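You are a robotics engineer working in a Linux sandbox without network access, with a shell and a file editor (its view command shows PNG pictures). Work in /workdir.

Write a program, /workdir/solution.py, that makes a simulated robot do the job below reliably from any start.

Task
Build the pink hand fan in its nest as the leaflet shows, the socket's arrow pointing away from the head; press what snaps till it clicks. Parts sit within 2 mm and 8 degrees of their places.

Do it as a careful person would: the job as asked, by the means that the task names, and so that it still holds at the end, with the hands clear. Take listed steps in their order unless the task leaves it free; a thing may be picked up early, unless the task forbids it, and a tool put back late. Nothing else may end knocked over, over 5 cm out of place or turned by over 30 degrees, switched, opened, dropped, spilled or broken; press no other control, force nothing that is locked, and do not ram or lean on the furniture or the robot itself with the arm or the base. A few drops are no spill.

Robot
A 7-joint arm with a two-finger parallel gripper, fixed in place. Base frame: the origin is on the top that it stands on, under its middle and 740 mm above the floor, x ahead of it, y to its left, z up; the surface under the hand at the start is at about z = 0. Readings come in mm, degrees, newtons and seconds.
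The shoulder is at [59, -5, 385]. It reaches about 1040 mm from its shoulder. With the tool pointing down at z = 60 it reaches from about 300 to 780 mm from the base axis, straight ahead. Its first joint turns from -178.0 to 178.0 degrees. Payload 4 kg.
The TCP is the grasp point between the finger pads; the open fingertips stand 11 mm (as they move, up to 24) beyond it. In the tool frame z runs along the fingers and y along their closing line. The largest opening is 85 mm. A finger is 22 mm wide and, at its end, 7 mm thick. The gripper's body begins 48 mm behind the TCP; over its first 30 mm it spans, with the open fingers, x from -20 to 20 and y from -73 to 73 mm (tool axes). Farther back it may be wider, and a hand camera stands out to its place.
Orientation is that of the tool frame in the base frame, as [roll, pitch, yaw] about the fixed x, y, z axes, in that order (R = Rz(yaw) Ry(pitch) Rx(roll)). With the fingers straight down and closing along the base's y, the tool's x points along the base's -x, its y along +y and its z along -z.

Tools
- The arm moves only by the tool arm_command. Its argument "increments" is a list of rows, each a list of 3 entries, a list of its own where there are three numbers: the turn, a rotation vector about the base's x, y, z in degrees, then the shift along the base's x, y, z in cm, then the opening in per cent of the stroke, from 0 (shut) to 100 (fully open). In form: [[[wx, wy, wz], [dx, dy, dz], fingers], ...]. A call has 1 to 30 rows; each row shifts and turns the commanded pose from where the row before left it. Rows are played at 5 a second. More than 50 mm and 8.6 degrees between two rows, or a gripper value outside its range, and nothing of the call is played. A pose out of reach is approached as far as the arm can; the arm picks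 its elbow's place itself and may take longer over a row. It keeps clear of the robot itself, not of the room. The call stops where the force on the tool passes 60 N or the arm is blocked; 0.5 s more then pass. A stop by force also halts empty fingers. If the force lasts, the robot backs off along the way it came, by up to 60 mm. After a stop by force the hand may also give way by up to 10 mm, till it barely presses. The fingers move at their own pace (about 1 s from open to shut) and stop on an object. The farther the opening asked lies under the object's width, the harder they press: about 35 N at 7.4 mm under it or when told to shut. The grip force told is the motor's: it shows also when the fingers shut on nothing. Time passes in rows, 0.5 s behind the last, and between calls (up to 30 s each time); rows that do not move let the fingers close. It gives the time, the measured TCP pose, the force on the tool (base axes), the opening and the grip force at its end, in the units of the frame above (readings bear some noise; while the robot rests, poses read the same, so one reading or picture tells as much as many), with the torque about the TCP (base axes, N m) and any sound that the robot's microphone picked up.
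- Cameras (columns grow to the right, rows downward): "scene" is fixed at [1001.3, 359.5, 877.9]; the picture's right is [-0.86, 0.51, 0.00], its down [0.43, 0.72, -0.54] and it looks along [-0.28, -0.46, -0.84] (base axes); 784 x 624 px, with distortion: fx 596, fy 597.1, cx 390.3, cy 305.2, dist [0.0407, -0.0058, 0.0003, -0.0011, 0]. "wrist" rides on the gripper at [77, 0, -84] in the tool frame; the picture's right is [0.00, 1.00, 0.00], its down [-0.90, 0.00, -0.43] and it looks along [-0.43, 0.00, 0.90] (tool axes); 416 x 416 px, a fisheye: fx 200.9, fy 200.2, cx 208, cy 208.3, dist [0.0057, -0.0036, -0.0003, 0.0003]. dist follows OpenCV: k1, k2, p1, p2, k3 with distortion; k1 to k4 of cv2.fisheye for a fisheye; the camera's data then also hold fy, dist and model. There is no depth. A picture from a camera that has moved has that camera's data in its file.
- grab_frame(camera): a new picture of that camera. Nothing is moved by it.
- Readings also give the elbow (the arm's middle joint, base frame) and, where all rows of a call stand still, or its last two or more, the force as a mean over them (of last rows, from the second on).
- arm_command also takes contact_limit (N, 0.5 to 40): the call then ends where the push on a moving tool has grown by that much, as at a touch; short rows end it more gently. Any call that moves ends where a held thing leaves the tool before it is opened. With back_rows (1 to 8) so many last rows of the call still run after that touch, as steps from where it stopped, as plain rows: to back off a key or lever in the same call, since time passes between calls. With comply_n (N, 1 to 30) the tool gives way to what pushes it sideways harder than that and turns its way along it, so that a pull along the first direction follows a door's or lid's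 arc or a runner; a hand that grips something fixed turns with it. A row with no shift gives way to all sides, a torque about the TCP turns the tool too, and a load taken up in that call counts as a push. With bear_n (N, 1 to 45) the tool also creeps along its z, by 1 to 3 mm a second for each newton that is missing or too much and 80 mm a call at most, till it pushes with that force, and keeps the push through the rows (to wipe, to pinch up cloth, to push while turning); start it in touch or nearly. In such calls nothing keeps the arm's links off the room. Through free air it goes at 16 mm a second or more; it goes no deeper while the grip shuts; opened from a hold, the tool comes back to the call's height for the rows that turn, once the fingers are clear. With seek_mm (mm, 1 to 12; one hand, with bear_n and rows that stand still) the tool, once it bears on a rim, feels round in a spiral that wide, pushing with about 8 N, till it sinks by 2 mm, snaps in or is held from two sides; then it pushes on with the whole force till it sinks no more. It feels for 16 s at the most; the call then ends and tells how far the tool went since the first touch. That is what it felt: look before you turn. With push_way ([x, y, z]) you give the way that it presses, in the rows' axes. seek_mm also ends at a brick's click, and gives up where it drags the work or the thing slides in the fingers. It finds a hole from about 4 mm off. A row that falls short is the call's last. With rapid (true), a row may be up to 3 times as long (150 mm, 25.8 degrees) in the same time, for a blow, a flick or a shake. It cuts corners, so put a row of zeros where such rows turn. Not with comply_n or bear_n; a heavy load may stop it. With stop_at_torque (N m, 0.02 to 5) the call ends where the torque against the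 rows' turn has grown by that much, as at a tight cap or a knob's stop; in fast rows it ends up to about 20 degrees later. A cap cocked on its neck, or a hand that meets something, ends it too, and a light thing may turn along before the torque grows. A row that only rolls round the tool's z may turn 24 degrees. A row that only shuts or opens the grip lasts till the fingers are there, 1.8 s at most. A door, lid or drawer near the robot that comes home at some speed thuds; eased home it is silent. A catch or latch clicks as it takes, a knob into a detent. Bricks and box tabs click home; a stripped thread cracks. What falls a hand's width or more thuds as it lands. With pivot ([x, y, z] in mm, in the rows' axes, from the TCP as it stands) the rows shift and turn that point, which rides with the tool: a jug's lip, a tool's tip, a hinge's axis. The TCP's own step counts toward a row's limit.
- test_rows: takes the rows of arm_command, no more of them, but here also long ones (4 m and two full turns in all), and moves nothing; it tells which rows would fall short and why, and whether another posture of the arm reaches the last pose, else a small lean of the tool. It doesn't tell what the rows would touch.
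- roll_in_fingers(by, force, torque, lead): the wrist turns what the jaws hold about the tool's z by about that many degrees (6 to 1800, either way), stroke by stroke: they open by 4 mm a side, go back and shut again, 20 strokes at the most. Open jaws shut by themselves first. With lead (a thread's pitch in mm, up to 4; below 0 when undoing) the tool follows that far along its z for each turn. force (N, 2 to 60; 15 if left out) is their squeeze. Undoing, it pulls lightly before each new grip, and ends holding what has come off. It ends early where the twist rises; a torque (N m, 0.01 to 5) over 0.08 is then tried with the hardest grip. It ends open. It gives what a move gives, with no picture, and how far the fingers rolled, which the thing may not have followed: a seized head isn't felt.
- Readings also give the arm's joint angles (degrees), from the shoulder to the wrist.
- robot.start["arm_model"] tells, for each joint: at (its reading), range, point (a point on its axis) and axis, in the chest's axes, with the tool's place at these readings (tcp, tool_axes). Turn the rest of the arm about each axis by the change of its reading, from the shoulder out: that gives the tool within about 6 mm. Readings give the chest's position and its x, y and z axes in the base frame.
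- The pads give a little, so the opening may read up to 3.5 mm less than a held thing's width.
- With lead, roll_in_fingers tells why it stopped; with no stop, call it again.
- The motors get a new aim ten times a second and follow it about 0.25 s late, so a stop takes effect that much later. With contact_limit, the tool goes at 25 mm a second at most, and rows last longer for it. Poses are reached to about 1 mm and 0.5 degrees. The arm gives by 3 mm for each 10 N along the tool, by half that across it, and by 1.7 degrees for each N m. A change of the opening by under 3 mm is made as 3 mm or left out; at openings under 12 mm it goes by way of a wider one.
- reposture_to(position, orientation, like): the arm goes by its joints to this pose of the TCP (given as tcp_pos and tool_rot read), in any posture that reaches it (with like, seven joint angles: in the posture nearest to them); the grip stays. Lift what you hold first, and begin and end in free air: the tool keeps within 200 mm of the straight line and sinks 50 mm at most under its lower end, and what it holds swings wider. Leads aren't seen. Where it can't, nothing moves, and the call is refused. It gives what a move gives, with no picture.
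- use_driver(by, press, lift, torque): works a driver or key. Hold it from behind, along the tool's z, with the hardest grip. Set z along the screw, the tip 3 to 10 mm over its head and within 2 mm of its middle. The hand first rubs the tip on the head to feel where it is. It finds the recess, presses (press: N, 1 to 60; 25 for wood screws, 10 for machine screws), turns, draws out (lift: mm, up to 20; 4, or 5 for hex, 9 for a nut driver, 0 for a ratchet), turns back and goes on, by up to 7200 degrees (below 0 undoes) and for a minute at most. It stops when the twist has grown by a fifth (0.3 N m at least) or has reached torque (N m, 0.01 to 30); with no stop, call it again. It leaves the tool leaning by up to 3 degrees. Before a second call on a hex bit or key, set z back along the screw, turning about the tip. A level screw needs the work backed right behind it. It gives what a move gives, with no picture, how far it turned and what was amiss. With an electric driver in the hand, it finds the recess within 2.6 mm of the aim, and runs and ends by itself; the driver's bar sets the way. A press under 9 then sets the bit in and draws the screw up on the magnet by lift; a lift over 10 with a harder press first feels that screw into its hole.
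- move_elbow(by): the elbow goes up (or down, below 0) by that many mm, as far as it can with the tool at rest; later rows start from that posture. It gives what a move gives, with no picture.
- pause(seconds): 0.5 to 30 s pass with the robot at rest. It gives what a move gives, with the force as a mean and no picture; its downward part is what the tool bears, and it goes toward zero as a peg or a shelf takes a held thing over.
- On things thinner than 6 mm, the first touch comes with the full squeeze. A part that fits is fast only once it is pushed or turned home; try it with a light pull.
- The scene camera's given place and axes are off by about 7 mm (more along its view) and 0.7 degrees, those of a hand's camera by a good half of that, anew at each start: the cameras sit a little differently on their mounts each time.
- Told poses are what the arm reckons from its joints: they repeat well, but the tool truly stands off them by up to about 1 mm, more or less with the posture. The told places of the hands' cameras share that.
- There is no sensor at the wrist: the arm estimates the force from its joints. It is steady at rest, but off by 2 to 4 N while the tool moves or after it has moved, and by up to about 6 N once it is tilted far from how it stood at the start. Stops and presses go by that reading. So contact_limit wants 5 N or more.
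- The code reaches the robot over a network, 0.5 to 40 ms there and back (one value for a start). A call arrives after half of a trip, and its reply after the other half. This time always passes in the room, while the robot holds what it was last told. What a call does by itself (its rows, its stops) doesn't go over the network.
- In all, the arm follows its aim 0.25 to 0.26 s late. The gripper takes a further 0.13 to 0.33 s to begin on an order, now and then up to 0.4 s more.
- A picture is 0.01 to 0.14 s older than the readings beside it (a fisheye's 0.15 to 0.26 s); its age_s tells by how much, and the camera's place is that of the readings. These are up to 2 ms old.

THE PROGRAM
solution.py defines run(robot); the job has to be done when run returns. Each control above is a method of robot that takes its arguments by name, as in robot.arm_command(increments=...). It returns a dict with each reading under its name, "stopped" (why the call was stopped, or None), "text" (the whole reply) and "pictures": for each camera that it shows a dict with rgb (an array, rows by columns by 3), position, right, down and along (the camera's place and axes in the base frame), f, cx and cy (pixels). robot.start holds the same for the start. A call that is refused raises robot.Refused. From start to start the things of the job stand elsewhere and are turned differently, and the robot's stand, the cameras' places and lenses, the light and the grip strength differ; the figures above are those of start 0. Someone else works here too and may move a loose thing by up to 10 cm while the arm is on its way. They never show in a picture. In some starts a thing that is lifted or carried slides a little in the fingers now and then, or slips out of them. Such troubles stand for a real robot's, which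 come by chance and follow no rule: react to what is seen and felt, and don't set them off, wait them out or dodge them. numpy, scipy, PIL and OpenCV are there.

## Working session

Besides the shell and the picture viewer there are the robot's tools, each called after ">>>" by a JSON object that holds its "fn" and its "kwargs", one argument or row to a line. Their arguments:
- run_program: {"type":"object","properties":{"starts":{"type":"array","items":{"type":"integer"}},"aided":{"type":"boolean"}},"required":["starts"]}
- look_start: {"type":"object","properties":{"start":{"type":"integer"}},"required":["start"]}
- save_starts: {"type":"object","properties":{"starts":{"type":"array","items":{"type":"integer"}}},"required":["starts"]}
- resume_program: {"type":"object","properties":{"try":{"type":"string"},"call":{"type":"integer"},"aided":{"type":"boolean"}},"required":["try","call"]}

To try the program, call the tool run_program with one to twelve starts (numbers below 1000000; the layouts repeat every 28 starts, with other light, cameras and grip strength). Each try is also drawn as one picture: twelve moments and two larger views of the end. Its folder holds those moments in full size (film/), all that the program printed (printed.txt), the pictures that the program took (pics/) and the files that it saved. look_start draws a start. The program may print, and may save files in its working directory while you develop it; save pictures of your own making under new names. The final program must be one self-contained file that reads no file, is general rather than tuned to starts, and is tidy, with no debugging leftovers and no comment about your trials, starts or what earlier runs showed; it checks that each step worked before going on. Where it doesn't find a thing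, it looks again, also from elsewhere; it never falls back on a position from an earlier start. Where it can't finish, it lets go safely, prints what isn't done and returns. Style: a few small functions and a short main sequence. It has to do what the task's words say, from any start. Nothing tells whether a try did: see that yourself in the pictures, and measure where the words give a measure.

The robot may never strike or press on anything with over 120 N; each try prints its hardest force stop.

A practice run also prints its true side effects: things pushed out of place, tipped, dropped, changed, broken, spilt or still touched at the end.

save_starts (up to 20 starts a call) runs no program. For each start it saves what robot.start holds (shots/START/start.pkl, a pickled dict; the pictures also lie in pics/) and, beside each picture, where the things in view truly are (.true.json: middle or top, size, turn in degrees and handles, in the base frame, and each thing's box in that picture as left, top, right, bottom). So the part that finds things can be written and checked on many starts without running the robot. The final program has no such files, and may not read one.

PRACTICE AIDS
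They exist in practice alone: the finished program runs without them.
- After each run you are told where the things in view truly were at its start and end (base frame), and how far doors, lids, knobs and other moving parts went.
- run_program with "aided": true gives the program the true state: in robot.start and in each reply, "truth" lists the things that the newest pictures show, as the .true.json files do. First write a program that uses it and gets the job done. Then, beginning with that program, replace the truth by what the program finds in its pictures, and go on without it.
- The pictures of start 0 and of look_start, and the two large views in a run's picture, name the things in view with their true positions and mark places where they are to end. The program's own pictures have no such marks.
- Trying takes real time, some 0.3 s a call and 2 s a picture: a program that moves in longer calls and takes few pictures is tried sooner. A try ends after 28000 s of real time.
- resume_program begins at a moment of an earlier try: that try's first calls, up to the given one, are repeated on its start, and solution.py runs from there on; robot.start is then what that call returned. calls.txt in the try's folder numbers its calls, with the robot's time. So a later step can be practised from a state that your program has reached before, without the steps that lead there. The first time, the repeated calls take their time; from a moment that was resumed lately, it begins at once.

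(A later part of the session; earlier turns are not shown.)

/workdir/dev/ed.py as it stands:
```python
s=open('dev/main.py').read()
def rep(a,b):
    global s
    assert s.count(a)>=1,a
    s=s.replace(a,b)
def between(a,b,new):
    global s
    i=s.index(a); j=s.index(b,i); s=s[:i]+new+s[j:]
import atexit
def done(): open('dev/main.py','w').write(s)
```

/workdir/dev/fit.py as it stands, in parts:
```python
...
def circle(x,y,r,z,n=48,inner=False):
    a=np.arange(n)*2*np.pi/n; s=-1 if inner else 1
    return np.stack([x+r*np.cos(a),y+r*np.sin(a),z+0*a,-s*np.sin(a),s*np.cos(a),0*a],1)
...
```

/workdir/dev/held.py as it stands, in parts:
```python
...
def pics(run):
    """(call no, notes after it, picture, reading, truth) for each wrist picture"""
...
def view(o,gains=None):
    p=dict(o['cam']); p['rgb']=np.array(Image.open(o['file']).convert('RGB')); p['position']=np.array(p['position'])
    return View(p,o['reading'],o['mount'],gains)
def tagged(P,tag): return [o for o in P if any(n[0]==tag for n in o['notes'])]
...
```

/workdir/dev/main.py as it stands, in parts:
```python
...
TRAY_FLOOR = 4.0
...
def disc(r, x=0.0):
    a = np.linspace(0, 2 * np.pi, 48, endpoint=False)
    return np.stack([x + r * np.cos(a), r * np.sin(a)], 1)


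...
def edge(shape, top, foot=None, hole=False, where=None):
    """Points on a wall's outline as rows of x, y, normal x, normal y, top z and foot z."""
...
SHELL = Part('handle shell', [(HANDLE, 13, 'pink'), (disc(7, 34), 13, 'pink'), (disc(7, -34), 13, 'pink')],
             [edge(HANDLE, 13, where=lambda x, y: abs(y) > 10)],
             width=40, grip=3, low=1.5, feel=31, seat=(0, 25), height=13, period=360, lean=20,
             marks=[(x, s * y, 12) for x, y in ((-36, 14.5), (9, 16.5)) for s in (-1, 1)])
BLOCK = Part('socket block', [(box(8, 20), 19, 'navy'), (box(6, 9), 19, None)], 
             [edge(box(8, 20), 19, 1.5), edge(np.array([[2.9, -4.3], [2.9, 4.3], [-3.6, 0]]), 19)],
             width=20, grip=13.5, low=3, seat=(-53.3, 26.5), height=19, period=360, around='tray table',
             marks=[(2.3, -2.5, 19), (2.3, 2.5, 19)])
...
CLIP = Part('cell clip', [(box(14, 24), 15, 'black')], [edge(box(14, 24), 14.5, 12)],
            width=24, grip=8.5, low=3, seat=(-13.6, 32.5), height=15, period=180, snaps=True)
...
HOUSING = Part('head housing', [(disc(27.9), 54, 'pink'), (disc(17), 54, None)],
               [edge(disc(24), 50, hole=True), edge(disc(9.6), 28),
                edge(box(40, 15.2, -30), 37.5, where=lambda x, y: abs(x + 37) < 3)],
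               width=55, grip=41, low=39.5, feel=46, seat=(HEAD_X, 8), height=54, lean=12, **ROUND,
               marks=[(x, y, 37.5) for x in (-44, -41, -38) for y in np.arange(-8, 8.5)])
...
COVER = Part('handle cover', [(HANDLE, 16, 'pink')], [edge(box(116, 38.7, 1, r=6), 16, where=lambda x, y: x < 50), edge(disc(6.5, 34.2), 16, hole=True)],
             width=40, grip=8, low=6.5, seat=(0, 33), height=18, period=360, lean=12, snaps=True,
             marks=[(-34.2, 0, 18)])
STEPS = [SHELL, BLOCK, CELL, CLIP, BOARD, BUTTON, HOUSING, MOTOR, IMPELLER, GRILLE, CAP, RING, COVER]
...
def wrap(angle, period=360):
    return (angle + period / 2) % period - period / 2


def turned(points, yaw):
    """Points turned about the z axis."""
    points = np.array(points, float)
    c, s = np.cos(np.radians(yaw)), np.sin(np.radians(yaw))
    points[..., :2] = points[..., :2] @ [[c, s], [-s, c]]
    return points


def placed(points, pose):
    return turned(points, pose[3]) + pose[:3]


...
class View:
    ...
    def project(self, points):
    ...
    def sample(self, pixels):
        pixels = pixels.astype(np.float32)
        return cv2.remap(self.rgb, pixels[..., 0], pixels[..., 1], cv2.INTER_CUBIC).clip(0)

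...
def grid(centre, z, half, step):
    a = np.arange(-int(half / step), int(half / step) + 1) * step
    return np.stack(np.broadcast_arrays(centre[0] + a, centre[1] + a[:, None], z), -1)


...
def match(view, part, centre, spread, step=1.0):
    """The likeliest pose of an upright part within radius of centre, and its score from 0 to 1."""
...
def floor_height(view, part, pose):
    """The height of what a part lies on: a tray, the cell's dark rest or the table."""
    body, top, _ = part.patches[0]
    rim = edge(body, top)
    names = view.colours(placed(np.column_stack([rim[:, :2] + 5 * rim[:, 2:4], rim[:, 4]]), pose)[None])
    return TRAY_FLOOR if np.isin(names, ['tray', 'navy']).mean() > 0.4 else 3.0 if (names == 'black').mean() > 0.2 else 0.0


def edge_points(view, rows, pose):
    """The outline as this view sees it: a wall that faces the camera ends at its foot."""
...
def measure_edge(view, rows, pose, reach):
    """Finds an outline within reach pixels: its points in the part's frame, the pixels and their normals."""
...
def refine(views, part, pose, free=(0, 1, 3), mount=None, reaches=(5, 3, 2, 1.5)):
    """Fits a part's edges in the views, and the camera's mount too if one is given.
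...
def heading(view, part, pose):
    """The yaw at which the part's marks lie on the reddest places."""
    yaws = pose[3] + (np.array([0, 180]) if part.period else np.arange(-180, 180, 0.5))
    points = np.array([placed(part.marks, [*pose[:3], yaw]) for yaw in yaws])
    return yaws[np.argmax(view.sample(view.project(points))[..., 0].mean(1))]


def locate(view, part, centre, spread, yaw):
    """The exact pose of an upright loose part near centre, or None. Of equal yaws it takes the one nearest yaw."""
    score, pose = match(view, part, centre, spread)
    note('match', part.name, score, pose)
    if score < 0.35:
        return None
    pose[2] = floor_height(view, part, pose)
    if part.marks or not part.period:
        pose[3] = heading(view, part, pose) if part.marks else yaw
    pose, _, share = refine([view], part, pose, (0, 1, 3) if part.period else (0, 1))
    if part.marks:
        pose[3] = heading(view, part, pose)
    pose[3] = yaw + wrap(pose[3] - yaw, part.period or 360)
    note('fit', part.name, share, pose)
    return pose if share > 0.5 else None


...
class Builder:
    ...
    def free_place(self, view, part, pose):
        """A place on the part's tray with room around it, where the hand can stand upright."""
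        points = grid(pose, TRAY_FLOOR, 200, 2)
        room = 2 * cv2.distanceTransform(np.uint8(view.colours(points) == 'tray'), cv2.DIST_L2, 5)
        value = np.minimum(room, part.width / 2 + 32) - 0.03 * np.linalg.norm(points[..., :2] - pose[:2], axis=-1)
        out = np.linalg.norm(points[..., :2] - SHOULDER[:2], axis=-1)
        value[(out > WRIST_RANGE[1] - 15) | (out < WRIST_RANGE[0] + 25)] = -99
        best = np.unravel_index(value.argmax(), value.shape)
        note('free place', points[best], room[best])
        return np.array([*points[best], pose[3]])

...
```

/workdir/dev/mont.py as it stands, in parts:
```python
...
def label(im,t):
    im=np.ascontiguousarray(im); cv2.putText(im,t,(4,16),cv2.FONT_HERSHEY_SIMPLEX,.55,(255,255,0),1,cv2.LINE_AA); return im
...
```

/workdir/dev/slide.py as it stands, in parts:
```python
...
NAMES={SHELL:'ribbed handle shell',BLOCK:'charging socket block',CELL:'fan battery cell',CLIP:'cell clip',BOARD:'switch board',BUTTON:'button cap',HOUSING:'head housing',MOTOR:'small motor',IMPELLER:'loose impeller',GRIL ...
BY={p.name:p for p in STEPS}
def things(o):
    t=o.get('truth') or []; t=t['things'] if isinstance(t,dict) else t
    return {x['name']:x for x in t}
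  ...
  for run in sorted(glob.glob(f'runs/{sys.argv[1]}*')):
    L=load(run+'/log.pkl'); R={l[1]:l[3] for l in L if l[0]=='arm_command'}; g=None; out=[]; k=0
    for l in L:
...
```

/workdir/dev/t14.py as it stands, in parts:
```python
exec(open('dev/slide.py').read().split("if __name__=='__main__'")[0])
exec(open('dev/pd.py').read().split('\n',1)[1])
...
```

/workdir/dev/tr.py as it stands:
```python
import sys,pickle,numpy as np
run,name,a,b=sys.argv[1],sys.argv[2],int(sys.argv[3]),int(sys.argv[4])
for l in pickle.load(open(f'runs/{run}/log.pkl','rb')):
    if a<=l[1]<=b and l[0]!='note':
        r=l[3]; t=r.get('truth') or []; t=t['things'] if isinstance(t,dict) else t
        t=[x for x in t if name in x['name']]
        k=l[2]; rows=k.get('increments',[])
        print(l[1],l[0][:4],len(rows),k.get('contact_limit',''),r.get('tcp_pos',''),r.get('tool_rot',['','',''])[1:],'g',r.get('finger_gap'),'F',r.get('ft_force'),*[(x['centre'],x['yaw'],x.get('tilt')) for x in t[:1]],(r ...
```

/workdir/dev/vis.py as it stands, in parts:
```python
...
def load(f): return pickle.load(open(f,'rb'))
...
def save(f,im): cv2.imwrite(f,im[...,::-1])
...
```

View /workdir/v/a.png

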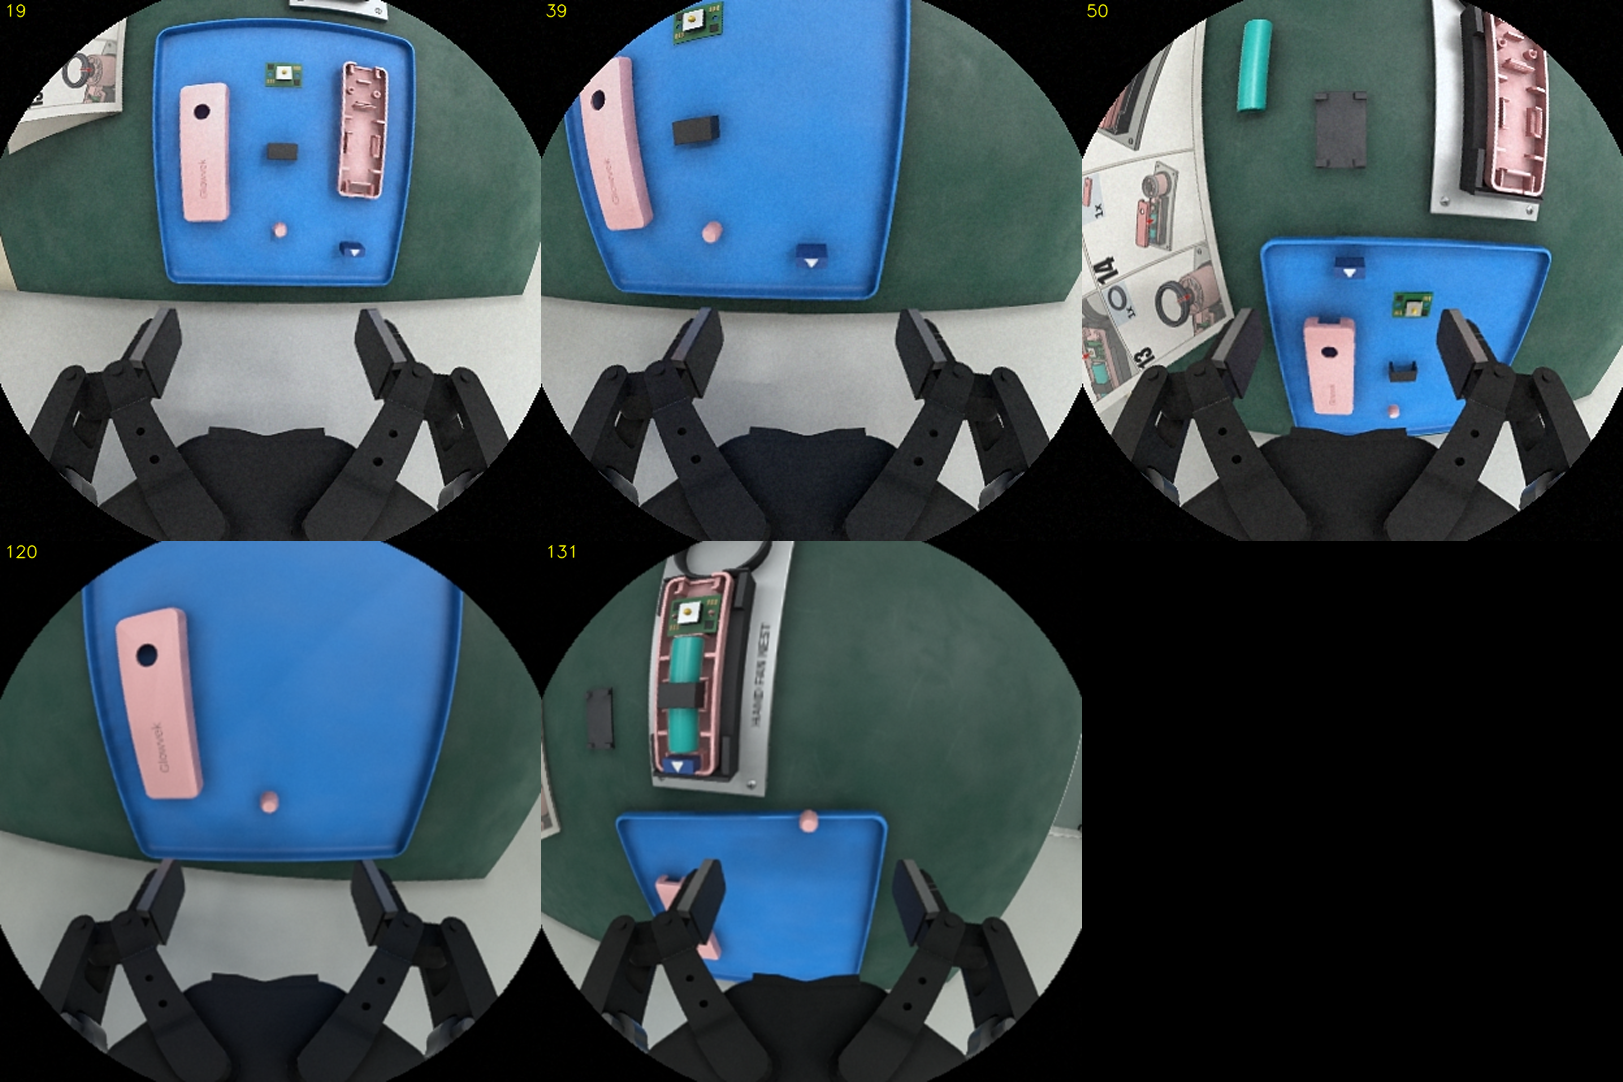

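```bash
cd /workdir && cat > dev/ds.py <<'E'
exec(open("dev/slide.py").read().split("\nif __na"+"me__")[0])
def note(*a): pass
def dataset(pattern,tag):
    for run in sorted(glob.glob(f'runs/{pattern}*')):
        if not os.path.exists(run+'/log.pkl'): continue
        P=pics(run); g=view(P[0]).gains
        for o in tagged(P,tag):
            n=[n for n in o['notes'] if n[0]==tag][0]; part=BY[n[1]]; t=things(o).get(NAMES[part])
            tp=None
            if t:
                tp=np.array([*t['centre'],t['yaw']],float)
                if part is HOUSING: tp[:2]+=turned([10,0],tp[3])
            yield run[5:],o,n,part,tp,(lambda o=o,g=g:view(o,g))
def residuals(v,part,p):
    out=[]
    for k,rows in enumerate(part.edges):
        own,px,ac=measure_edge(v,rows,p,2.5)
        if not len(own): out.append([np.nan]*4); continue
        P=placed(own,p); r=((px-v.project(P))*ac).sum(1)
        i=np.argmin(np.linalg.norm(own[:,None,:2]-rows[None,:,:2],axis=-1),1); n=np.c_[turned(rows[i,2:4],p[3]),0*r]
        g=((v.project(P+n)-v.project(P))*ac).sum(1)
        q=np.round(np.arctan2(rows[i,3],rows[i,2])/(np.pi/2))%4
        out.append([np.median((r/g)[q==j]) if (q==j).any() else np.nan for j in range(4)])
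    return out
def overlay(v,part,p,half=22,k=6):
    c=v.project(p[:3]+[0,0,part.height/2]); x0,y0=c-half
    M=np.array([[k,0,-x0*k],[0,k,-y0*k]]); im=cv2.warpAffine(v.rgb.clip(0,255).astype(np.uint8),M,(2*half*k,)*2,flags=cv2.INTER_CUBIC)
    for rows in part.edges:
        for q in v.project(edge_points(v,rows,p)[0]): cv2.circle(im,tuple(np.int32((q-[x0,y0])*k)),1,(255,255,0),-1)
    return im
E
cat > dev/u2.py <<'E'
exec(open('dev/ds.py').read())
ims=[]
for run,o,n,part,tp,v in dataset('020','fit'):
    if part is BLOCK and tp is not None:
        v=v(); p=n[3]; print(run,o['n'],round(n[2],2),turned(p-tp,-tp[3])[[0,1,3]],np.round(residuals(v,part,p),1).tolist()); ims.append(label(overlay(v,part,p),f'{run} {n[2]:.2f}'))
save('v/a.png',mgrid(ims,6))
E
python dev/u2.py
```

```text
020_start10 39 0.94 [0.13 0.04 0.59] [[0.3, 0.4, 0.1, 0.3], [-0.0, 0.2, nan, 0.2]]
020_start2 40 0.94 [1.32 0.24 0.8 ] [[0.1, -0.1, -0.2, 0.0], [-0.2, 0.1, nan, -0.0]]
020_start2 51 0.97 [0.52 1.18 0.8 ] [[0.2, 0.1, 0.0, 0.1], [-0.2, 0.1, nan, 0.1]]
020_start3 40 0.95 [-0.79 -2.04 -1.41] [[0.7, -0.1, 0.2, -0.0], [-0.2, 0.2, nan, 0.1]]
020_start3 51 0.56 [-0.23 -0.69  0.  ] [[-0.1, -0.3, 0.1, -0.0], [-0.5, 0.1, nan, 0.5]]
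020_start4 43 0.52 [  0.32   0.51 360.99] [[0.0, -0.1, 0.7, -0.0], [-0.4, 0.2, nan, 0.2]]
020_start4 54 0.94 [  0.89   0.32 359.04] [[-0.0, 0.1, 0.3, 0.3], [0.1, 0.1, nan, -0.1]]
020_start5 39 0.94 [ 1.06 -0.36  0.92] [[0.4, 0.2, 0.7, 0.4], [0.1, 0.2, nan, 0.1]]
020_start5 50 0.5 [ 0.52 -0.23  1.38] [[0.2, 0.3, 0.3, 0.2], [0.3, -0.1, nan, -0.1]]
020_start5 52 0.32 [-220.66  -99.97    3.94] [[1.5, -0.2, -3.6, 0.0], [-0.0, 0.1, nan, -0.4]]
020_start6 39 0.58 [ 0.53 -0.15  0.34] [[0.1, 0.4, 0.2, 0.1], [0.5, -0.1, nan, -0.1]]
020_start7 41 0.94 [-0.66  1.62 -0.03] [[0.4, 0.4, 0.2, 0.1], [-0.1, -0.1, nan, 0.0]]
020_start9 39 0.97 [ 0.52 -0.04  0.22] [[0.1, 0.2, -0.1, -0.1], [0.1, 0.1, nan, 0.2]]
```

View /workdir/v/a.png

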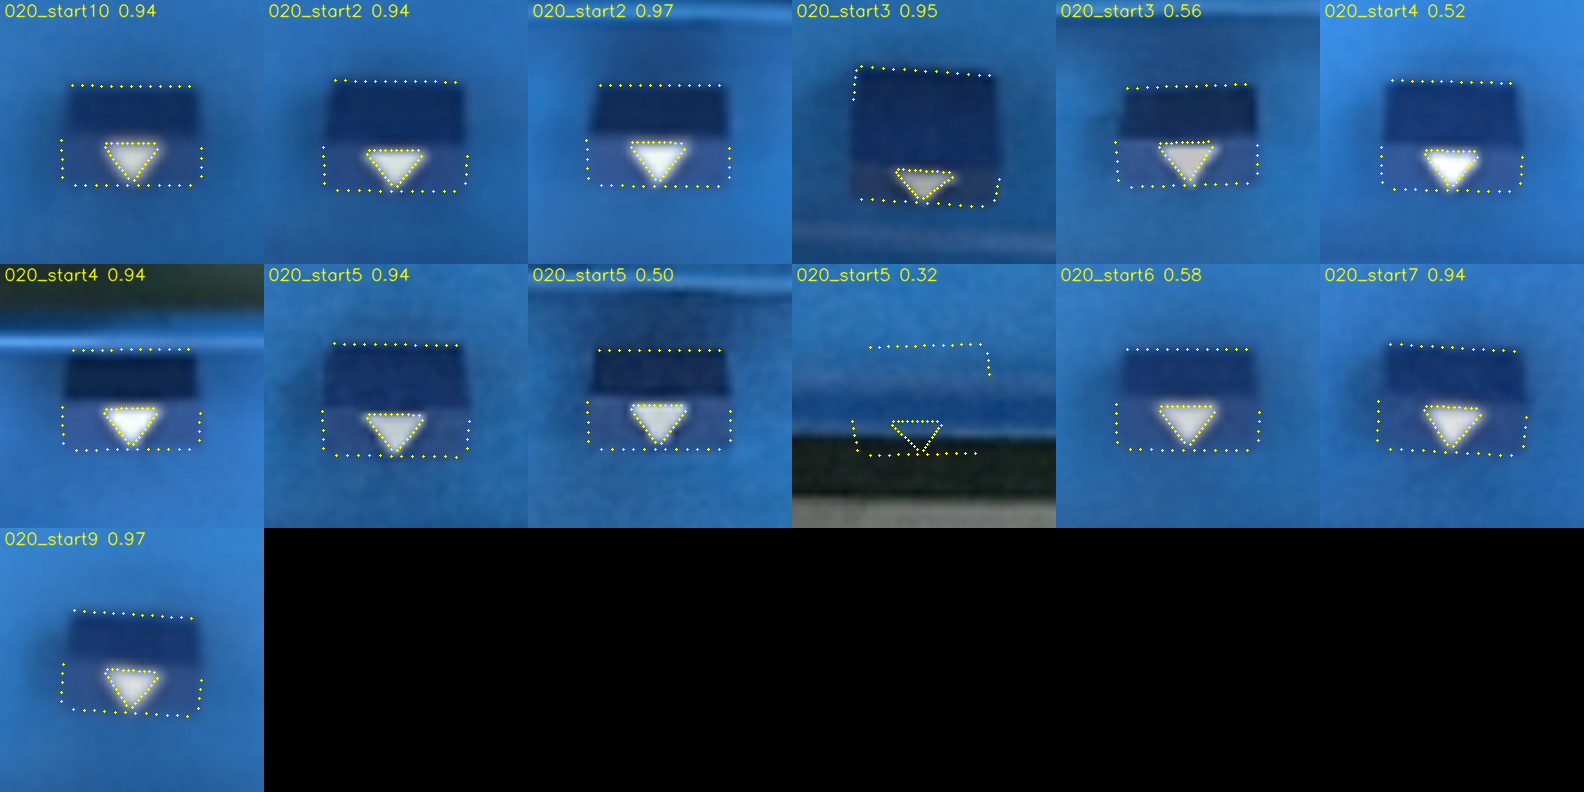

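```bash
cd /workdir && cat > dev/u3.py <<'E'
exec(open('dev/ds.py').read())
for run,o,n,part,tp,v in dataset('020','fit'):
    if part is BLOCK and n[2]<.6:
        v=v(); p=n[3]
        for rows in part.edges:
            own,px,ac=measure_edge(v,rows,p,1.5); r=((px-v.project(placed(own,p)))*ac).sum(1)
            print(run,len(rows),len(own),np.round(r,1))
E
python dev/u3.py
```

```text
020_start3 34 30 [-0.6 -0.4  0.   0.1 -0.1 -0.  -0.5  0.1  0.5 -0.2 -0.   0.4  0.5 -0.2 -0.1  0.   0.1 -0.2 -0.2 -0.1  0.   0.   0.   0.1 -0.  -0.  -0.1 -0.4 -0.3 -0.4]
020_start3 28 28 [-0.6 -0.6 -0.6 -0.6 -0.5 -0.5 -0.5 -0.4 -0.4 -0.2  0.5  0.3  0.2  0.1  0.1  0.1  0.1 -0.   0.   0.7  0.6  0.5  0.4  0.4  0.4  0.6  0.8  1. ]
020_start4 34 34 [-0.1 -0.1 -0.1  0.   0.1  0.1 -0.   0.   0.   0.7  1.6  1.5  0.5 -0.2  0.8  0.9  0.9 -0.  -0.  -0.   0.5  0.1  0.1  0.1  0.1  0.1  0.   0.  -0.  -0.  -0.  -0.  -0.1 -0.2]
020_start4 28 28 [-0.3 -0.3 -0.4 -0.4 -0.4 -0.8 -0.4 -0.   0.1  0.2  0.4  0.3  0.3  0.2  0.2  0.2  0.2  0.2  0.2  0.2  0.1  0.1  0.   0.1  0.2  0.3  0.3  0.4]
020_start5 34 31 [ 0.3  0.3 -0.4 -0.5 -0.3  0.4  0.5  0.6  0.5  0.4  0.4  0.2  0.3  0.2  0.3  0.2  0.2  0.3  0.3  0.3  0.2  0.2  0.2  0.2  0.3  0.3  0.1  0.2  0.3  0.2  0.2]
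020_start5 28 28 [ 0.4  0.3  0.3  0.3  0.3  0.3  0.3  0.3  0.3  0.3  0.1  0.  -0.  -0.1 -0.1 -0.  -0.1 -0.1 -0.2 -0.4 -0.3 -0.2 -0.2 -0.1 -0.2 -0.1 -0.2 -0.1]
020_start5 34 29 [-1.8 -0.3 -0.4 -1.8 -0.7 -0.7 -0.9 -1.  -1.  -0.7 -0.7 -0.7 -0.6 -0.5 -0.4  1.5 -0.2 -0.3 -0.2 -0.3 -1.  -0.9 -0.3 -0.1 -0.2 -0.7 -0.8  1.5  1.1]
020_start5 28 21 [-0.1 -0.1  0.   0.1  0.1 -0.  -0.1 -0.1 -0.   0.2  1.   0.3 -0.1 -1.  -1.8 -1.1 -0.4  0.1  0.5  0.9  1.2]
020_start6 34 34 [-0.5  0.5  0.5  0.5 -0.5  0.2  0.1  0.   0.   0.4  1.   0.9  0.2  0.2  0.1  0.1  0.1 -0.3 -0.2  0.7  0.6  0.2  0.2  0.2  0.1  0.1  0.1  0.2  0.2  0.1  0.1  0.1  0.1  0. ]
020_start6 28 28 [ 0.6  0.6  0.5  0.5  0.5  0.5  0.5  0.5  0.6  0.6  0.3  0.2  0.2 -0.1 -0.2 -0.2 -0.1 -0.2 -0.2 -0.2 -0.2 -0.2 -0.1 -0.1  0.   0.2  0.2  0.2]
```

```bash
cd /workdir && cat > dev/u2.py <<'E'
exec(open('dev/ds.py').read())
ims=[]
for run,o,n,part,tp,v in dataset('020','fit'):
    if part is HOUSING and tp is not None:
        v=v(); p=n[3]; print(run,o['n'],round(n[2],2),turned(p-tp,-tp[3])[[0,1,3]],np.round(residuals(v,part,p),1).tolist()); ims.append(label(overlay(v,part,p,60,3),f'{run} {n[2]:.2f}'))
for run,o,n,part,tp,v in dataset('020','check'):
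    if part is HOUSING and tp is not None:
        v=v(); p=tp.copy(); p[2]=8; p,_,sh=refine([v],part,p,(0,1)); print(run,o['n'],round(sh,2),turned(p-tp,-tp[3])[[0,1,3]],np.round(residuals(v,part,p),1).tolist()); ims.append(label(overlay(v,part,p,60,3),f'{run} {sh:.2f}'))
save('v/a.png',mgrid(ims[:4]+ims[-4:],4))
E
python dev/u2.py 2>&1 | grep -v Warn
```

```text
020_start10 119 0.34 [ 1.13  0.36 -0.5 ] [[-1.7, -0.8, -0.8, -0.8], [-0.9, 0.6, nan, 0.6], [nan, 0.1, nan, 0.3]]
020_start10 121 0.31 [-487.77   77.86   35.5 ] [[0.1, 0.0, -0.2, 0.5], [1.1, 1.1, -0.0, -1.0], [nan, 0.7, nan, 0.6]]
020_start10 131 0.7 [-1.17  0.23 -0.5 ] [[0.1, 0.2, 0.1, 0.1], [1.2, 1.1, 1.1, 1.0], [nan, -0.1, nan, 0.0]]
020_start2 130 0.71 [-0.39  0.88  0.  ] [[0.2, 0.1, 0.2, 0.2], [1.0, 0.9, 0.9, 1.0], [nan, 0.2, nan, -0.0]]
020_start3 141 0.72 [-1.15 -1.3   1.5 ] [[0.1, 0.1, 0.1, 0.1], [0.9, 0.9, 0.9, 0.9], [nan, 0.4, nan, -0.8]]
020_start6 118 0.71 [-1.06  0.28  0.5 ] [[0.2, 0.2, 0.2, 0.2], [1.1, 0.9, 0.9, 0.9], [nan, 0.4, nan, -0.0]]
020_start7 120 0.7 [-1.77  1.04  1.  ] [[0.1, 0.1, 0.1, 0.1], [1.0, 1.0, 1.0, 0.9], [nan, 0.6, nan, -0.7]]
020_start9 118 0.72 [-0.99 -0.14  0.  ] [[0.2, 0.1, 0.2, 0.2], [1.1, 1.0, 1.1, 1.0], [nan, -0.1, nan, -0.1]]
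020_start10 147 0.34 [1.26 0.05 0.  ] [[-1.2, -0.6, -0.6, -0.7], [-0.7, 1.2, 1.8, 0.2], [nan, 1.0, nan, -0.7]]
020_start2 146 0.67 [-0.59  1.45  0.  ] [[0.1, 0.1, 0.1, 0.0], [1.2, 1.2, 1.1, 1.2], [nan, -0.6, nan, 0.4]]
020_start3 158 0.7 [-0.84 -1.85  0.  ] [[0.0, 0.0, 0.0, 0.0], [1.1, 1.4, 0.9, 0.9], [nan, -0.5, nan, -0.2]]
020_start6 135 0.34 [ 1.28 -1.2   0.  ] [[-1.3, -0.9, -0.8, -0.6], [-0.8, 1.0, 1.7, -0.2], [nan, 1.4, nan, -1.1]]
020_start7 137 0.7 [-0.84  1.43  0.  ] [[0.1, 0.1, 0.1, 0.1], [1.2, 1.4, 1.1, 1.0], [nan, 0.1, nan, -0.4]]
020_start9 134 0.35 [ 1.71 -1.21  0.  ] [[-1.2, -0.7, -0.8, -0.7], [-0.7, 1.2, 1.9, -0.0], [nan, 1.0, nan, -0.6]]
```

View /workdir/v/a.png

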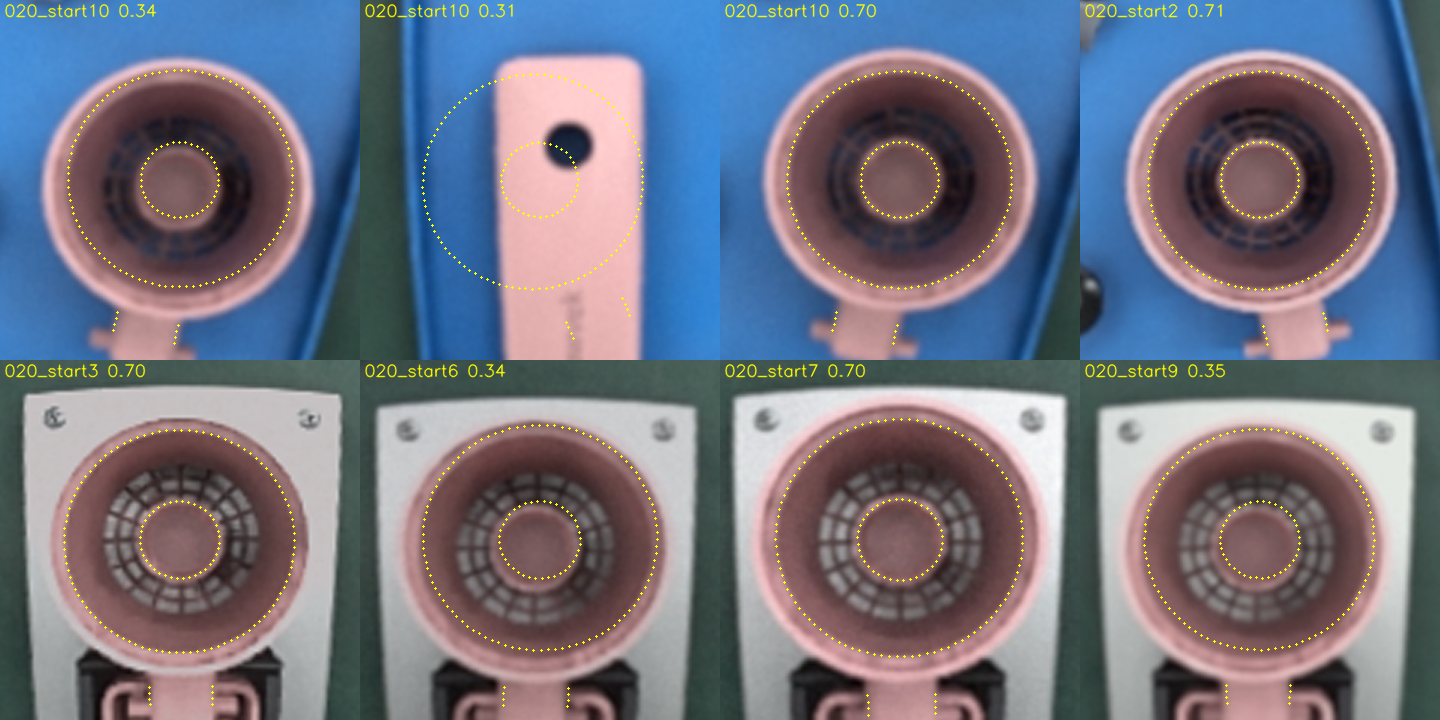

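```bash
cd /workdir && cat > /tmp/e.py <<'E'
exec(open('dev/ed.py').read())
rep("edge(disc(9.6), 28)","edge(disc(10.6), 28)")
between("    if part.marks or not part.period:\n        pose[3] = heading","    pose[3] = yaw + wrap(pose[3] - yaw","""    pose[3] = pose[3] if part.period else yaw
    for reaches in ((5, 3, 2), (3, 2, 1.5)):
        pose[3] = heading(view, part, pose) if part.marks else pose[3]
        pose, _, share = refine([view], part, pose, (0, 1, 3) if part.period else (0, 1), reaches=reaches)
""")
rep("""        points = grid(pose, TRAY_FLOOR, 200, 2)
""","""        points = grid(view.origin, TRAY_FLOOR, 200, 2)
""")
done()
E
python /tmp/e.py
cat > dev/u4.py <<'E'
exec(open('dev/ds.py').read())
R={}
for run,o,n,part,tp,v in dataset(sys.argv[1],'match'):
    if tp is None or n[3] is None: continue
    v=v(); g=np.array(n[3]); p=None
    true=np.linalg.norm(g[:2]-tp[:2])<8
    sc,pose=match(v,part,g,10)
    N=[]
    def note(*a): N.append(a)
    p=locate(v,part,g,10,tp[3])
    sh=[a[2] for a in N if a[0]=='fit']; sh=sh[0] if sh else 0
    if true and p is not None:
        e=turned(p-tp,-tp[3]); R.setdefault(part.name,[]).append([sc,sh,e[0],e[1],wrap(e[3],part.period or 360)])
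    else: print('true' if true else 'false',run,o['n'],part.name,round(sc,2),round(sh,2))
for k,r in R.items():
    r=np.array(r); print(k,len(r),'min',r[:,:2].min(0),'mean',r[:,2:].mean(0),'sd',r[:,2:].std(0),'max',abs(r[:,4]).max().round(1))
E
python dev/u4.py 020; python dev/tr.py 020_start7 ring 205 217
```

```text
false 020_start10 121 head housing 0.43 0.32
false 020_start3 246 handle cover 0.0 0
false 020_start5 52 socket block 0.45 0.6
false 020_start9 245 handle cover 0.12 0
handle shell 9 min [0.86 1.  ] mean [0.22 0.33 0.03] sd [0.59 0.94 0.34] max 0.8
socket block 12 min [0.89 0.9 ] mean [0.32 0.03 0.13] sd [0.66 0.89 0.72] max 1.4
battery cell 7 min [0.92 0.95] mean [-0.02  0.32 -0.  ] sd [0.81 0.69 0.18] max 0.3
cell clip 7 min [0.81 0.85] mean [0.19 0.24 0.28] sd [0.66 0.82 0.55] max 1.2
switch board 7 min [0.66 0.95] mean [ 0.43  0.06 -0.19] sd [0.59 0.71 0.59] max 1.0
button cap 12 min [0.86 0.83] mean [-1.4  -0.02  0.  ] sd [2.25 0.82 0.  ] max 0.0
head housing 7 min [0.86 0.97] mean [-1.09  0.23  0.36] sd [0.37 0.72 0.44] max 1.0
motor 9 min [0.61 1.  ] mean [-0.31  0.16  0.  ] sd [0.71 0.78 0.  ] max 0.0
impeller 7 min [0.63 1.  ] mean [-0.35  0.06  0.  ] sd [0.62 0.66 0.  ] max 0.0
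front grille 6 min [0.78 1.  ] mean [-0.19  0.26  0.  ] sd [0.66 0.57 0.  ] max 0.0
display cap 6 min [0.61 0.88] mean [-0.1   0.12  0.  ] sd [0.69 0.94 0.  ] max 0.0
front ring 7 min [0.85 0.98] mean [-0.4   0.38  0.  ] sd [0.6  0.61 0.  ] max 0.0
handle cover 6 min [0.89 0.88] mean [-0.04  0.   -0.03] sd [0.51 0.77 0.22] max 0.4
205 grab 0   ['', ''] g None F None ([526.0, 339.0, 9.0], 85.0, 0)  
206 arm_ 5  [525.6, 338.7, 38.9] [0.1, 86.0] g 72.1 F [-0.8, 0.0, 0.3] ([526.0, 339.0, 9.0], 85.0, 0)  
207 arm_ 4 8 [525.1, 337.3, 23.4] [0.1, 86.0] g 72.1 F [-0.3, 0.0, 1.1] ([526.0, 339.0, 9.0], 85.0, 0)  
208 arm_ 2  [526.1, 338.4, 28.5] [-0.2, 86.1] g 58.5 F [-2.0, 0.6, 7.1] ([526.0, 339.0, 10.0], 85.0, 2)  
209 grab 0   ['', ''] g None F None ([526.0, 339.0, 10.0], 85.0, 2)  
210 arm_ 6  [524.6, 337.4, 100.5] [0.0, 86.1] g 58.5 F [-0.8, 0.4, -1.0] ([524.0, 338.0, 82.0], 85.0, 2)  
211 arm_ 15  [664.6, 83.3, 99.8] [0.0, 90.2] g 58.5 F [-0.7, 0.8, -1.1] ([664.0, 84.0, 82.0], 89.0, 2)  
212 grab 0   ['', ''] g None F None ([664.0, 84.0, 82.0], 89.0, 2)  
213 arm_ 7 7 [664.4, 83.6, 83.3] [0.0, 90.2] g 58.5 F [-0.6, 0.6, 1.1] ([664.0, 84.0, 65.0], 89.0, 2) stopped in row 7: the force on the tool  
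214 arm_ 7 25 [663.8, 83.6, 81.9] [0.0, 90.3] g 58.5 F [-2.3, 0.8, 4.2] ([663.0, 84.0, 64.0], 89.0, 2) stopped in row 7: the force on the tool  : snap
stopp
215 arm_ 2  [663.6, 83.7, 80.9] [0.2, 89.8] g 63.2 F [-1.6, 0.9, 0.1] ([665.0, 84.0, 63.0], 89.0, 0)  
216 arm_ 3  [663.2, 83.1, 110.7] [-0.1, 89.8] g 63.2 F [-1.3, 0.5, -0.7] ([665.0, 84.0, 63.0], 89.0, 0)  
217 arm_ 7  [664.4, 5.8, 99.5] [-0.1, 90.0] g 85.2 F [-1.1, -0.2, -0.7] ([665.0, 84.0, 63.0], 89.0, 0)  
```

```bash
cd /workdir && cat > dev/u5.py <<'E'
exec(open('dev/ds.py').read())
name=sys.argv[2]
for run in sorted(glob.glob(f'runs/{sys.argv[1]}*')):
    if not os.path.exists(run+'/log.pkl'): continue
    L=load(run+'/log.pkl'); R={l[1]:l[3] for l in L if l[0]=='arm_command'}
    for l in L:
        if l[0]=='note' and l[2][0] in('grasp',) and name in l[2][1]:
            a,b=R[l[1]-1],R[l[1]]; t=things(b).get(NAMES[BY[l[2][1]]],{})
            c=[R[k] for k in range(l[1]+1,l[1]+4) if k in R][0]; t2=things(c).get(NAMES[BY[l[2][1]]],{})
            print(run[5:],'before',a['tcp_pos'][2],a['finger_gap'],a['ft_force'][2],'after',b['tcp_pos'][2],b['finger_gap'],b['ft_force'][2],t.get('centre'),t.get('tilt'),'inhand',round(c['tcp_pos'][2]-t2['centre'][2],1) if t2 else '',c['finger_gap'],t2.get('tilt'))
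E
python dev/u5.py 0 ring; python - <<'E'
import json,glob
for x in json.load(open(glob.glob('/workdir/shots/0/pics/*scene.true.json')[0])): print({k:v for k,v in x.items() if k in('name','size')})
E
```

```text
018_start0 before 24.0 71.3 0.7 after 28.3 58.4 7.3 [640.0, 240.0, 10.0] 2 inhand 18.2 58.4 2
019_start8 before 25.2 71.3 0.4 after 25.5 59.6 0.6 [607.0, 222.0, 9.0] 0 inhand 16.6 59.6 0
020_start10 before 23.9 71.3 1.6 after 29.3 56.4 9.0 [575.0, 329.0, 9.0] 0 inhand 80.4 72.0 0
020_start10 before 23.7 72.0 3.5 after 28.4 58.1 7.8 [574.0, 330.0, 10.0] 2 inhand 18.0 58.1 2
020_start2 before 24.3 71.2 -0.4 after 28.5 58.0 5.3 [549.0, 290.0, 10.0] 2 inhand 18.1 58.0 2
020_start3 before 24.4 71.1 2.8 after 29.1 58.5 10.6 [560.0, 183.0, 10.0] 2 inhand 19.2 58.5 3
020_start6 before 24.3 71.2 0.7 after 25.6 59.5 5.0 [572.0, 300.0, 9.0] 0 inhand 16.2 59.5 0
020_start7 before 23.4 72.1 1.1 after 28.5 58.5 7.1 [526.0, 339.0, 10.0] 2 inhand 18.5 58.5 2
020_start9 before 23.7 71.2 0.3 after 26.4 59.5 3.1 [250.0, 637.0, 9.0] 0 inhand 17.3 59.5 0Traceback (most recent call last):
  File "<stdin>", line 2, in <module>
AttributeError: 'str' object has no attribute 'items'
```

```bash
cd /workdir && grep -n "STOP\|carried\|lost" runs/019_start1/log.txt | tail -4; python dev/tr.py 019_start1 housing 106 116; python - <<'E'
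import pickle
L=pickle.load(open('/workdir/runs/019_start1/log.pkl','rb'))
for l in L:
    if l[0]=='arm_command' and l[3]['stopped'] and 'left the tool' in l[3]['stopped']:
        print(l[1],l[2]); print(l[3]['text'][:900])
E
```

```text
65:  75 carried switch board None 12.00
82:  87 carried button cap None 11.50
96: 100 STOP stopped in row 5: the held thing left the tool; the commanded pose is now the measured one
97: 100 carried head housing stopped in row 5: the held thing left the tool; the commanded pose is now the measured one 38.90
106 grab 0   ['', ''] g None F None ([599.0, 183.0, 30.0], 86.0, 90)  
107 arm_ 8  [607.8, -329.5, 100.3] [0.0, 66.4] g 85.1 F [-0.7, 0.5, -0.1] ([599.0, 183.0, 30.0], 86.0, 90)  
108 grab 0   ['', ''] g None F None ([599.0, 183.0, 30.0], 86.0, 90)  
109 arm_ 20  [624.7, 202.4, 149.7] [0.1, 89.6] g 85.1 F [-1.9, 0.3, -1.9] ([599.0, 183.0, 30.0], 86.0, 90)  
110 grab 0   ['', ''] g None F None ([599.0, 183.0, 30.0], 86.0, 90)  
111 arm_ 13  [614.5, -127.5, 150.6] [0.1, 89.7] g 85.1 F [-2.1, 1.3, -0.1] ([599.0, 183.0, 30.0], 86.0, 90)  
112 grab 0   ['', ''] g None F None ([599.0, 183.0, 30.0], 86.0, 90)  
113 arm_ 10  [577.0, -362.1, 150.0] [0.0, 89.7] g 85.1 F [-1.8, 0.9, 1.2] ([599.0, 183.0, 30.0], 86.0, 90)  
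114 grab 0   ['', ''] g None F None ([599.0, 183.0, 30.0], 86.0, 90)  
115 arm_ 19  [568.1, 123.9, 99.5] [0.0, 66.6] g 85.1 F [-1.9, -1.1, 1.5] ([599.0, 183.0, 30.0], 86.0, 90)  
116 grab 0   ['', ''] g None F None ([599.0, 183.0, 30.0], 86.0, 90)  
100 {'increments': [[[-0.004561516318231819, -0.05250686261165056, -0.033289615486088026], [0.006717491996414538, -0.0031222460010752683, 3.1128437805429243], 0.0], [[0.0, 0.0, 0.0], [0.0, 0.0, 3.1021127863908773], 0.0], [[0.0, 3.5320906353072225e-31, 4.641176324181901], [-1.080486320424552, -3.651593568667778, 0.0], 0.0], [[-7.064181270614447e-31, -7.064181270614447e-31, 4.6411763241819015], [-1.0804863204245634, -3.651593568667775, 0.0], 0.0], [[7.064181270614445e-31, 7.064181270614445e-31, 4.641176324181862], [-1.080486320424552, -3.651593568667775, 0.0], 0.0], [[0.0, 0.0, 4.641176324181914], [-1.0804863204245634, -3.651593568667778, 0.0], 0.0], [[0.0, 0.0, 4.641176324181882], [-1.080486320424552, -3.6515935686677743, 0.0], 0.0], [[0.0, 0.0, 0.0], [0.0, 0.0, -2.65], 0.0], [[0.0, 0.0, 0.0], [0.0, 0.0, -2.65], 0.0], [[0, 0, 0], [0, 0, 0], 0.0], [[0, 0, 0], [0, 0, 0], 0.0], [[0, 0, 0], [0, 0, 0], 0.0]]}
time: 176.8
tcp_pos: [641.4, 118.6, 138.4]
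tool_rot: [-180.0, -0.2, 78.9]
ft_force: [-1.6, 1.0, 0.8]
moment: [-0.26, -0.01, -0.02]
finger_gap: 38.9
grasp_force: 1.3
joint angles: [13.2, 53.7, 3.8, 72.5, -4.0, 53.9, 70.3]
elbow: [392.0, 72.0, 633.1]
joints allow a turn about the tool's z of: [280.0, -140.0]
chest position: [0.1, 0.1, 384.9]
chest axes: [[1.0, -0.0001, 0.0], [0.0001, 1.0, 0.0], [0.0, 0.0, 1.0]]
stopped in row 5: the held thing left the tool; the commanded pose is now the measured one
```

```bash
cd /workdir && cat > dev/u6.py <<'E'
exec(open('dev/ds.py').read())
T={};F={}
for run in sorted(glob.glob(f'runs/{sys.argv[1]}*')):
    P=pics(run); g=view(P[0]).gains; vs=[view(o,g) for o in P[5:8]]; th={}
    for o in P[5:8]: th.update(things(o))
    for part in STEPS:
        t=th[NAMES[part]]; tp=np.array([*t['centre'],t['yaw']],float)
        if part is HOUSING: tp[:2]+=turned([10,0],tp[3])
        found=[(match(v,part,v.origin[:2]+np.array(off)*60,62,1.25),v) for v,off in product(vs,product((-2,0,2),repeat=2))]
        pl=[]
        for (sc,p),v in sorted(found,key=lambda f:-f[0][0]):
            if sc>.35 and all(np.linalg.norm(p[:2]-q[:2])>15 for q in pl):
                pl.append(p); p=p.copy(); p[2]=floor_height(v,part,p)
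                for reaches in ((5,3,2),(3,2,1.5)):
                    p[3]=heading(v,part,p) if part.marks else p[3]
                    p,_,sh=refine([v],part,p,(0,1,3) if part.period else (0,1),reaches=reaches)
                near=min(th.values(),key=lambda x:np.linalg.norm(np.array(x['centre'][:2])-p[:2])+1e3*('tray' in x['name']))
                d=np.linalg.norm(np.array(near['centre'][:2])-p[:2])
                (T if np.linalg.norm(p[:2]-tp[:2])<10 else F).setdefault(part.name,[]).append((round(float(sc),2),round(float(sh),2),near['name'][-8:] if d<65 else f'far{run[-2:]}'))
for part in STEPS:
    t=T[part.name]; print(part.name,len(t),'true min',min(x[0] for x in t),min(x[1] for x in t),'prod',round(min(x[0]*x[1] for x in t),2),'false',sorted(F.get(part.name,[]),key=lambda x:-x[0]*x[1])[:3],'FAR',sorted([x for x in F.get(part.name,[]) if 'far' in x[2] or 'leaf' in x[2]],key=lambda x:-x[0]*x[1])[:2])
E
time python dev/u6.py 020
```

```text
handle shell 9 true min 0.67 0.99 prod 0.67 false [(0.83, 1.0, 'le cover'), (0.76, 1.0, 'le cover'), (0.75, 1.0, 'le cover')] FAR []
socket block 8 true min 0.86 0.89 prod 0.79 false [(0.55, 0.82, 'fart5'), (0.76, 0.52, 'le shell'), (0.49, 0.69, 'le shell')] FAR [(0.55, 0.82, 'fart5'), (0.53, 0.48, 'far10')]
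battery cell 9 true min 0.65 0.82 prod 0.62 false [(0.66, 0.58, 'ery cell'), (0.5, 0.65, 'ery cell'), (0.51, 0.55, 'ery cell')] FAR []
cell clip 8 true min 0.74 0.75 prod 0.59 false [(0.74, 0.79, 'fart5'), (0.74, 0.75, 'ery cell'), (0.74, 0.69, 'fart4')] FAR [(0.74, 0.79, 'fart5'), (0.74, 0.69, 'fart4')]
switch board 8 true min 0.73 0.92 prod 0.71 false [(0.57, 0.59, 'fart5'), (0.48, 0.51, 'fart6'), (0.46, 0.5, 'fart5')] FAR [(0.57, 0.59, 'fart5'), (0.48, 0.51, 'fart6')]
button cap 8 true min 0.76 0.9 prod 0.74 false [(0.54, 0.77, 'le shell'), (0.56, 0.67, 'le cover'), (0.5, 0.73, 'le shell')] FAR []
head housing 8 true min 0.71 0.74 prod 0.55 false [(0.5, 0.38, 'ch board'), (0.49, 0.38, 'ch board'), (0.49, 0.38, 'ch board')] FAR []
motor 8 true min 0.94 1.0 prod 0.94 false [(0.74, 0.97, 'ch board'), (0.7, 1.0, 'ch board'), (0.83, 0.81, 'ch board')] FAR [(0.63, 0.75, 'fart2'), (0.6, 0.78, 'fart5')]
impeller 8 true min 0.71 0.81 prod 0.58 false [(0.48, 0.53, 'fart4'), (0.48, 0.5, 'fart5'), (0.36, 0.62, 'fart5')] FAR [(0.48, 0.53, 'fart4'), (0.48, 0.5, 'fart5')]
front grille 8 true min 0.69 0.99 prod 0.68 false [] FAR []
display cap 8 true min 0.6 0.88 prod 0.53 false [(0.58, 0.58, 'ery cell'), (0.6, 0.56, 'ell clip'), (0.61, 0.52, 'ell clip')] FAR [(0.56, 0.54, 'fart5'), (0.56, 0.46, 'fart7')]
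front ring 8 true min 0.87 0.99 prod 0.87 false [] FAR []
handle cover 8 true min 0.86 0.82 prod 0.72 false [(0.94, 0.94, 'le shell'), (0.92, 0.91, 'le shell'), (0.94, 0.87, 'le shell')] FAR [(0.41, 0.38, 'fart4')]
real	3m30.761s
user	3m29.701s
sys	0m0.253s
```

```bash
cd /workdir && cat > dev/u7.py <<'E'
exec(open('dev/ds.py').read())
ims=[]
for run in sorted(glob.glob(f'runs/020*')):
    P=pics(run); g=view(P[0]).gains; out=[]
    for o in [P[7]]+tagged(P,'fit')[:1]:
        v=view(o,g); th=things(o)
        for part in (SHELL,COVER):
            t=th.get(NAMES[part])
            if not t: continue
            p=np.array([*t['centre'][:2],4,t['yaw']],float)
            p,_,sh=refine([v],SHELL,p)
            r=lambda x:np.median(v.sample(v.project(placed(grid((x,0),15,3,1),p)))[...,0])
            strip=v.sample(v.project(placed(grid((0,0),15,13,1),p)))[...,0]
            out.append(f"{part.name[-5:]} {r(34):.0f} {r(-34):.0f} mid {np.median(strip):.0f} sd {strip.std()/strip.mean():.2f}")
    print(run[5:],' | '.join(out))
    o=[o for o in tagged(P,'fit') if 'cell' in o['notes'][0][1]][:1]
    if o:
        v=view(o[0],g); c=[n for n in o[0]['notes'] if n[0]=='fit'][0][3]; N=[]
        def note(*a): N.append(a[2])
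        locate(v,CLIP,c,70,0); print('   clip on rest',np.round(N,2))
E
python dev/u7.py
```

```text
020_start10 shell 164 192 mid 176 sd 0.15 | cover 20 195 mid 217 sd 0.02 | shell 156 133 mid 166 sd 0.12 | cover 19 169 mid 197 sd 0.04
   clip on rest [0.65 0.65]
020_start2 shell 211 243 mid 226 sd 0.12 | cover 34 240 mid 251 sd 0.01 | shell 194 152 mid 195 sd 0.13 | cover 21 197 mid 228 sd 0.04
   clip on rest [0.63 0.6 ]
020_start3 shell 187 198 mid 196 sd 0.12 | cover 46 196 mid 198 sd 0.01 | shell 153 139 mid 175 sd 0.13 | cover 44 194 mid 198 sd 0.01
   clip on rest [0.59 0.56]
020_start4 shell 202 210 mid 213 sd 0.14 | cover 25 226 mid 257 sd 0.03 | shell 210 169 mid 214 sd 0.14 | cover 21 219 mid 248 sd 0.03
   clip on rest [0.63 0.65]
020_start5 shell 168 195 mid 182 sd 0.18 | cover 34 185 mid 195 sd 0.02 | shell 176 154 mid 174 sd 0.14 | cover 29 174 mid 195 sd 0.03
020_start6 shell 184 212 mid 196 sd 0.15 | cover 36 207 mid 224 sd 0.02 | shell 183 139 mid 180 sd 0.12 | cover 30 192 mid 213 sd 0.03
   clip on rest [0.26]
020_start7 shell 173 207 mid 181 sd 0.17 | cover 23 193 mid 219 sd 0.03 | shell 174 125 mid 159 sd 0.14 | cover 20 188 mid 226 sd 0.05
   clip on rest [0.03]
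020_start9 shell 166 201 mid 184 sd 0.14 | cover 32 192 mid 206 sd 0.02 | shell 175 144 mid 178 sd 0.11 | cover 30 181 mid 204 sd 0.03
   clip on rest [0.61 0.65]
```

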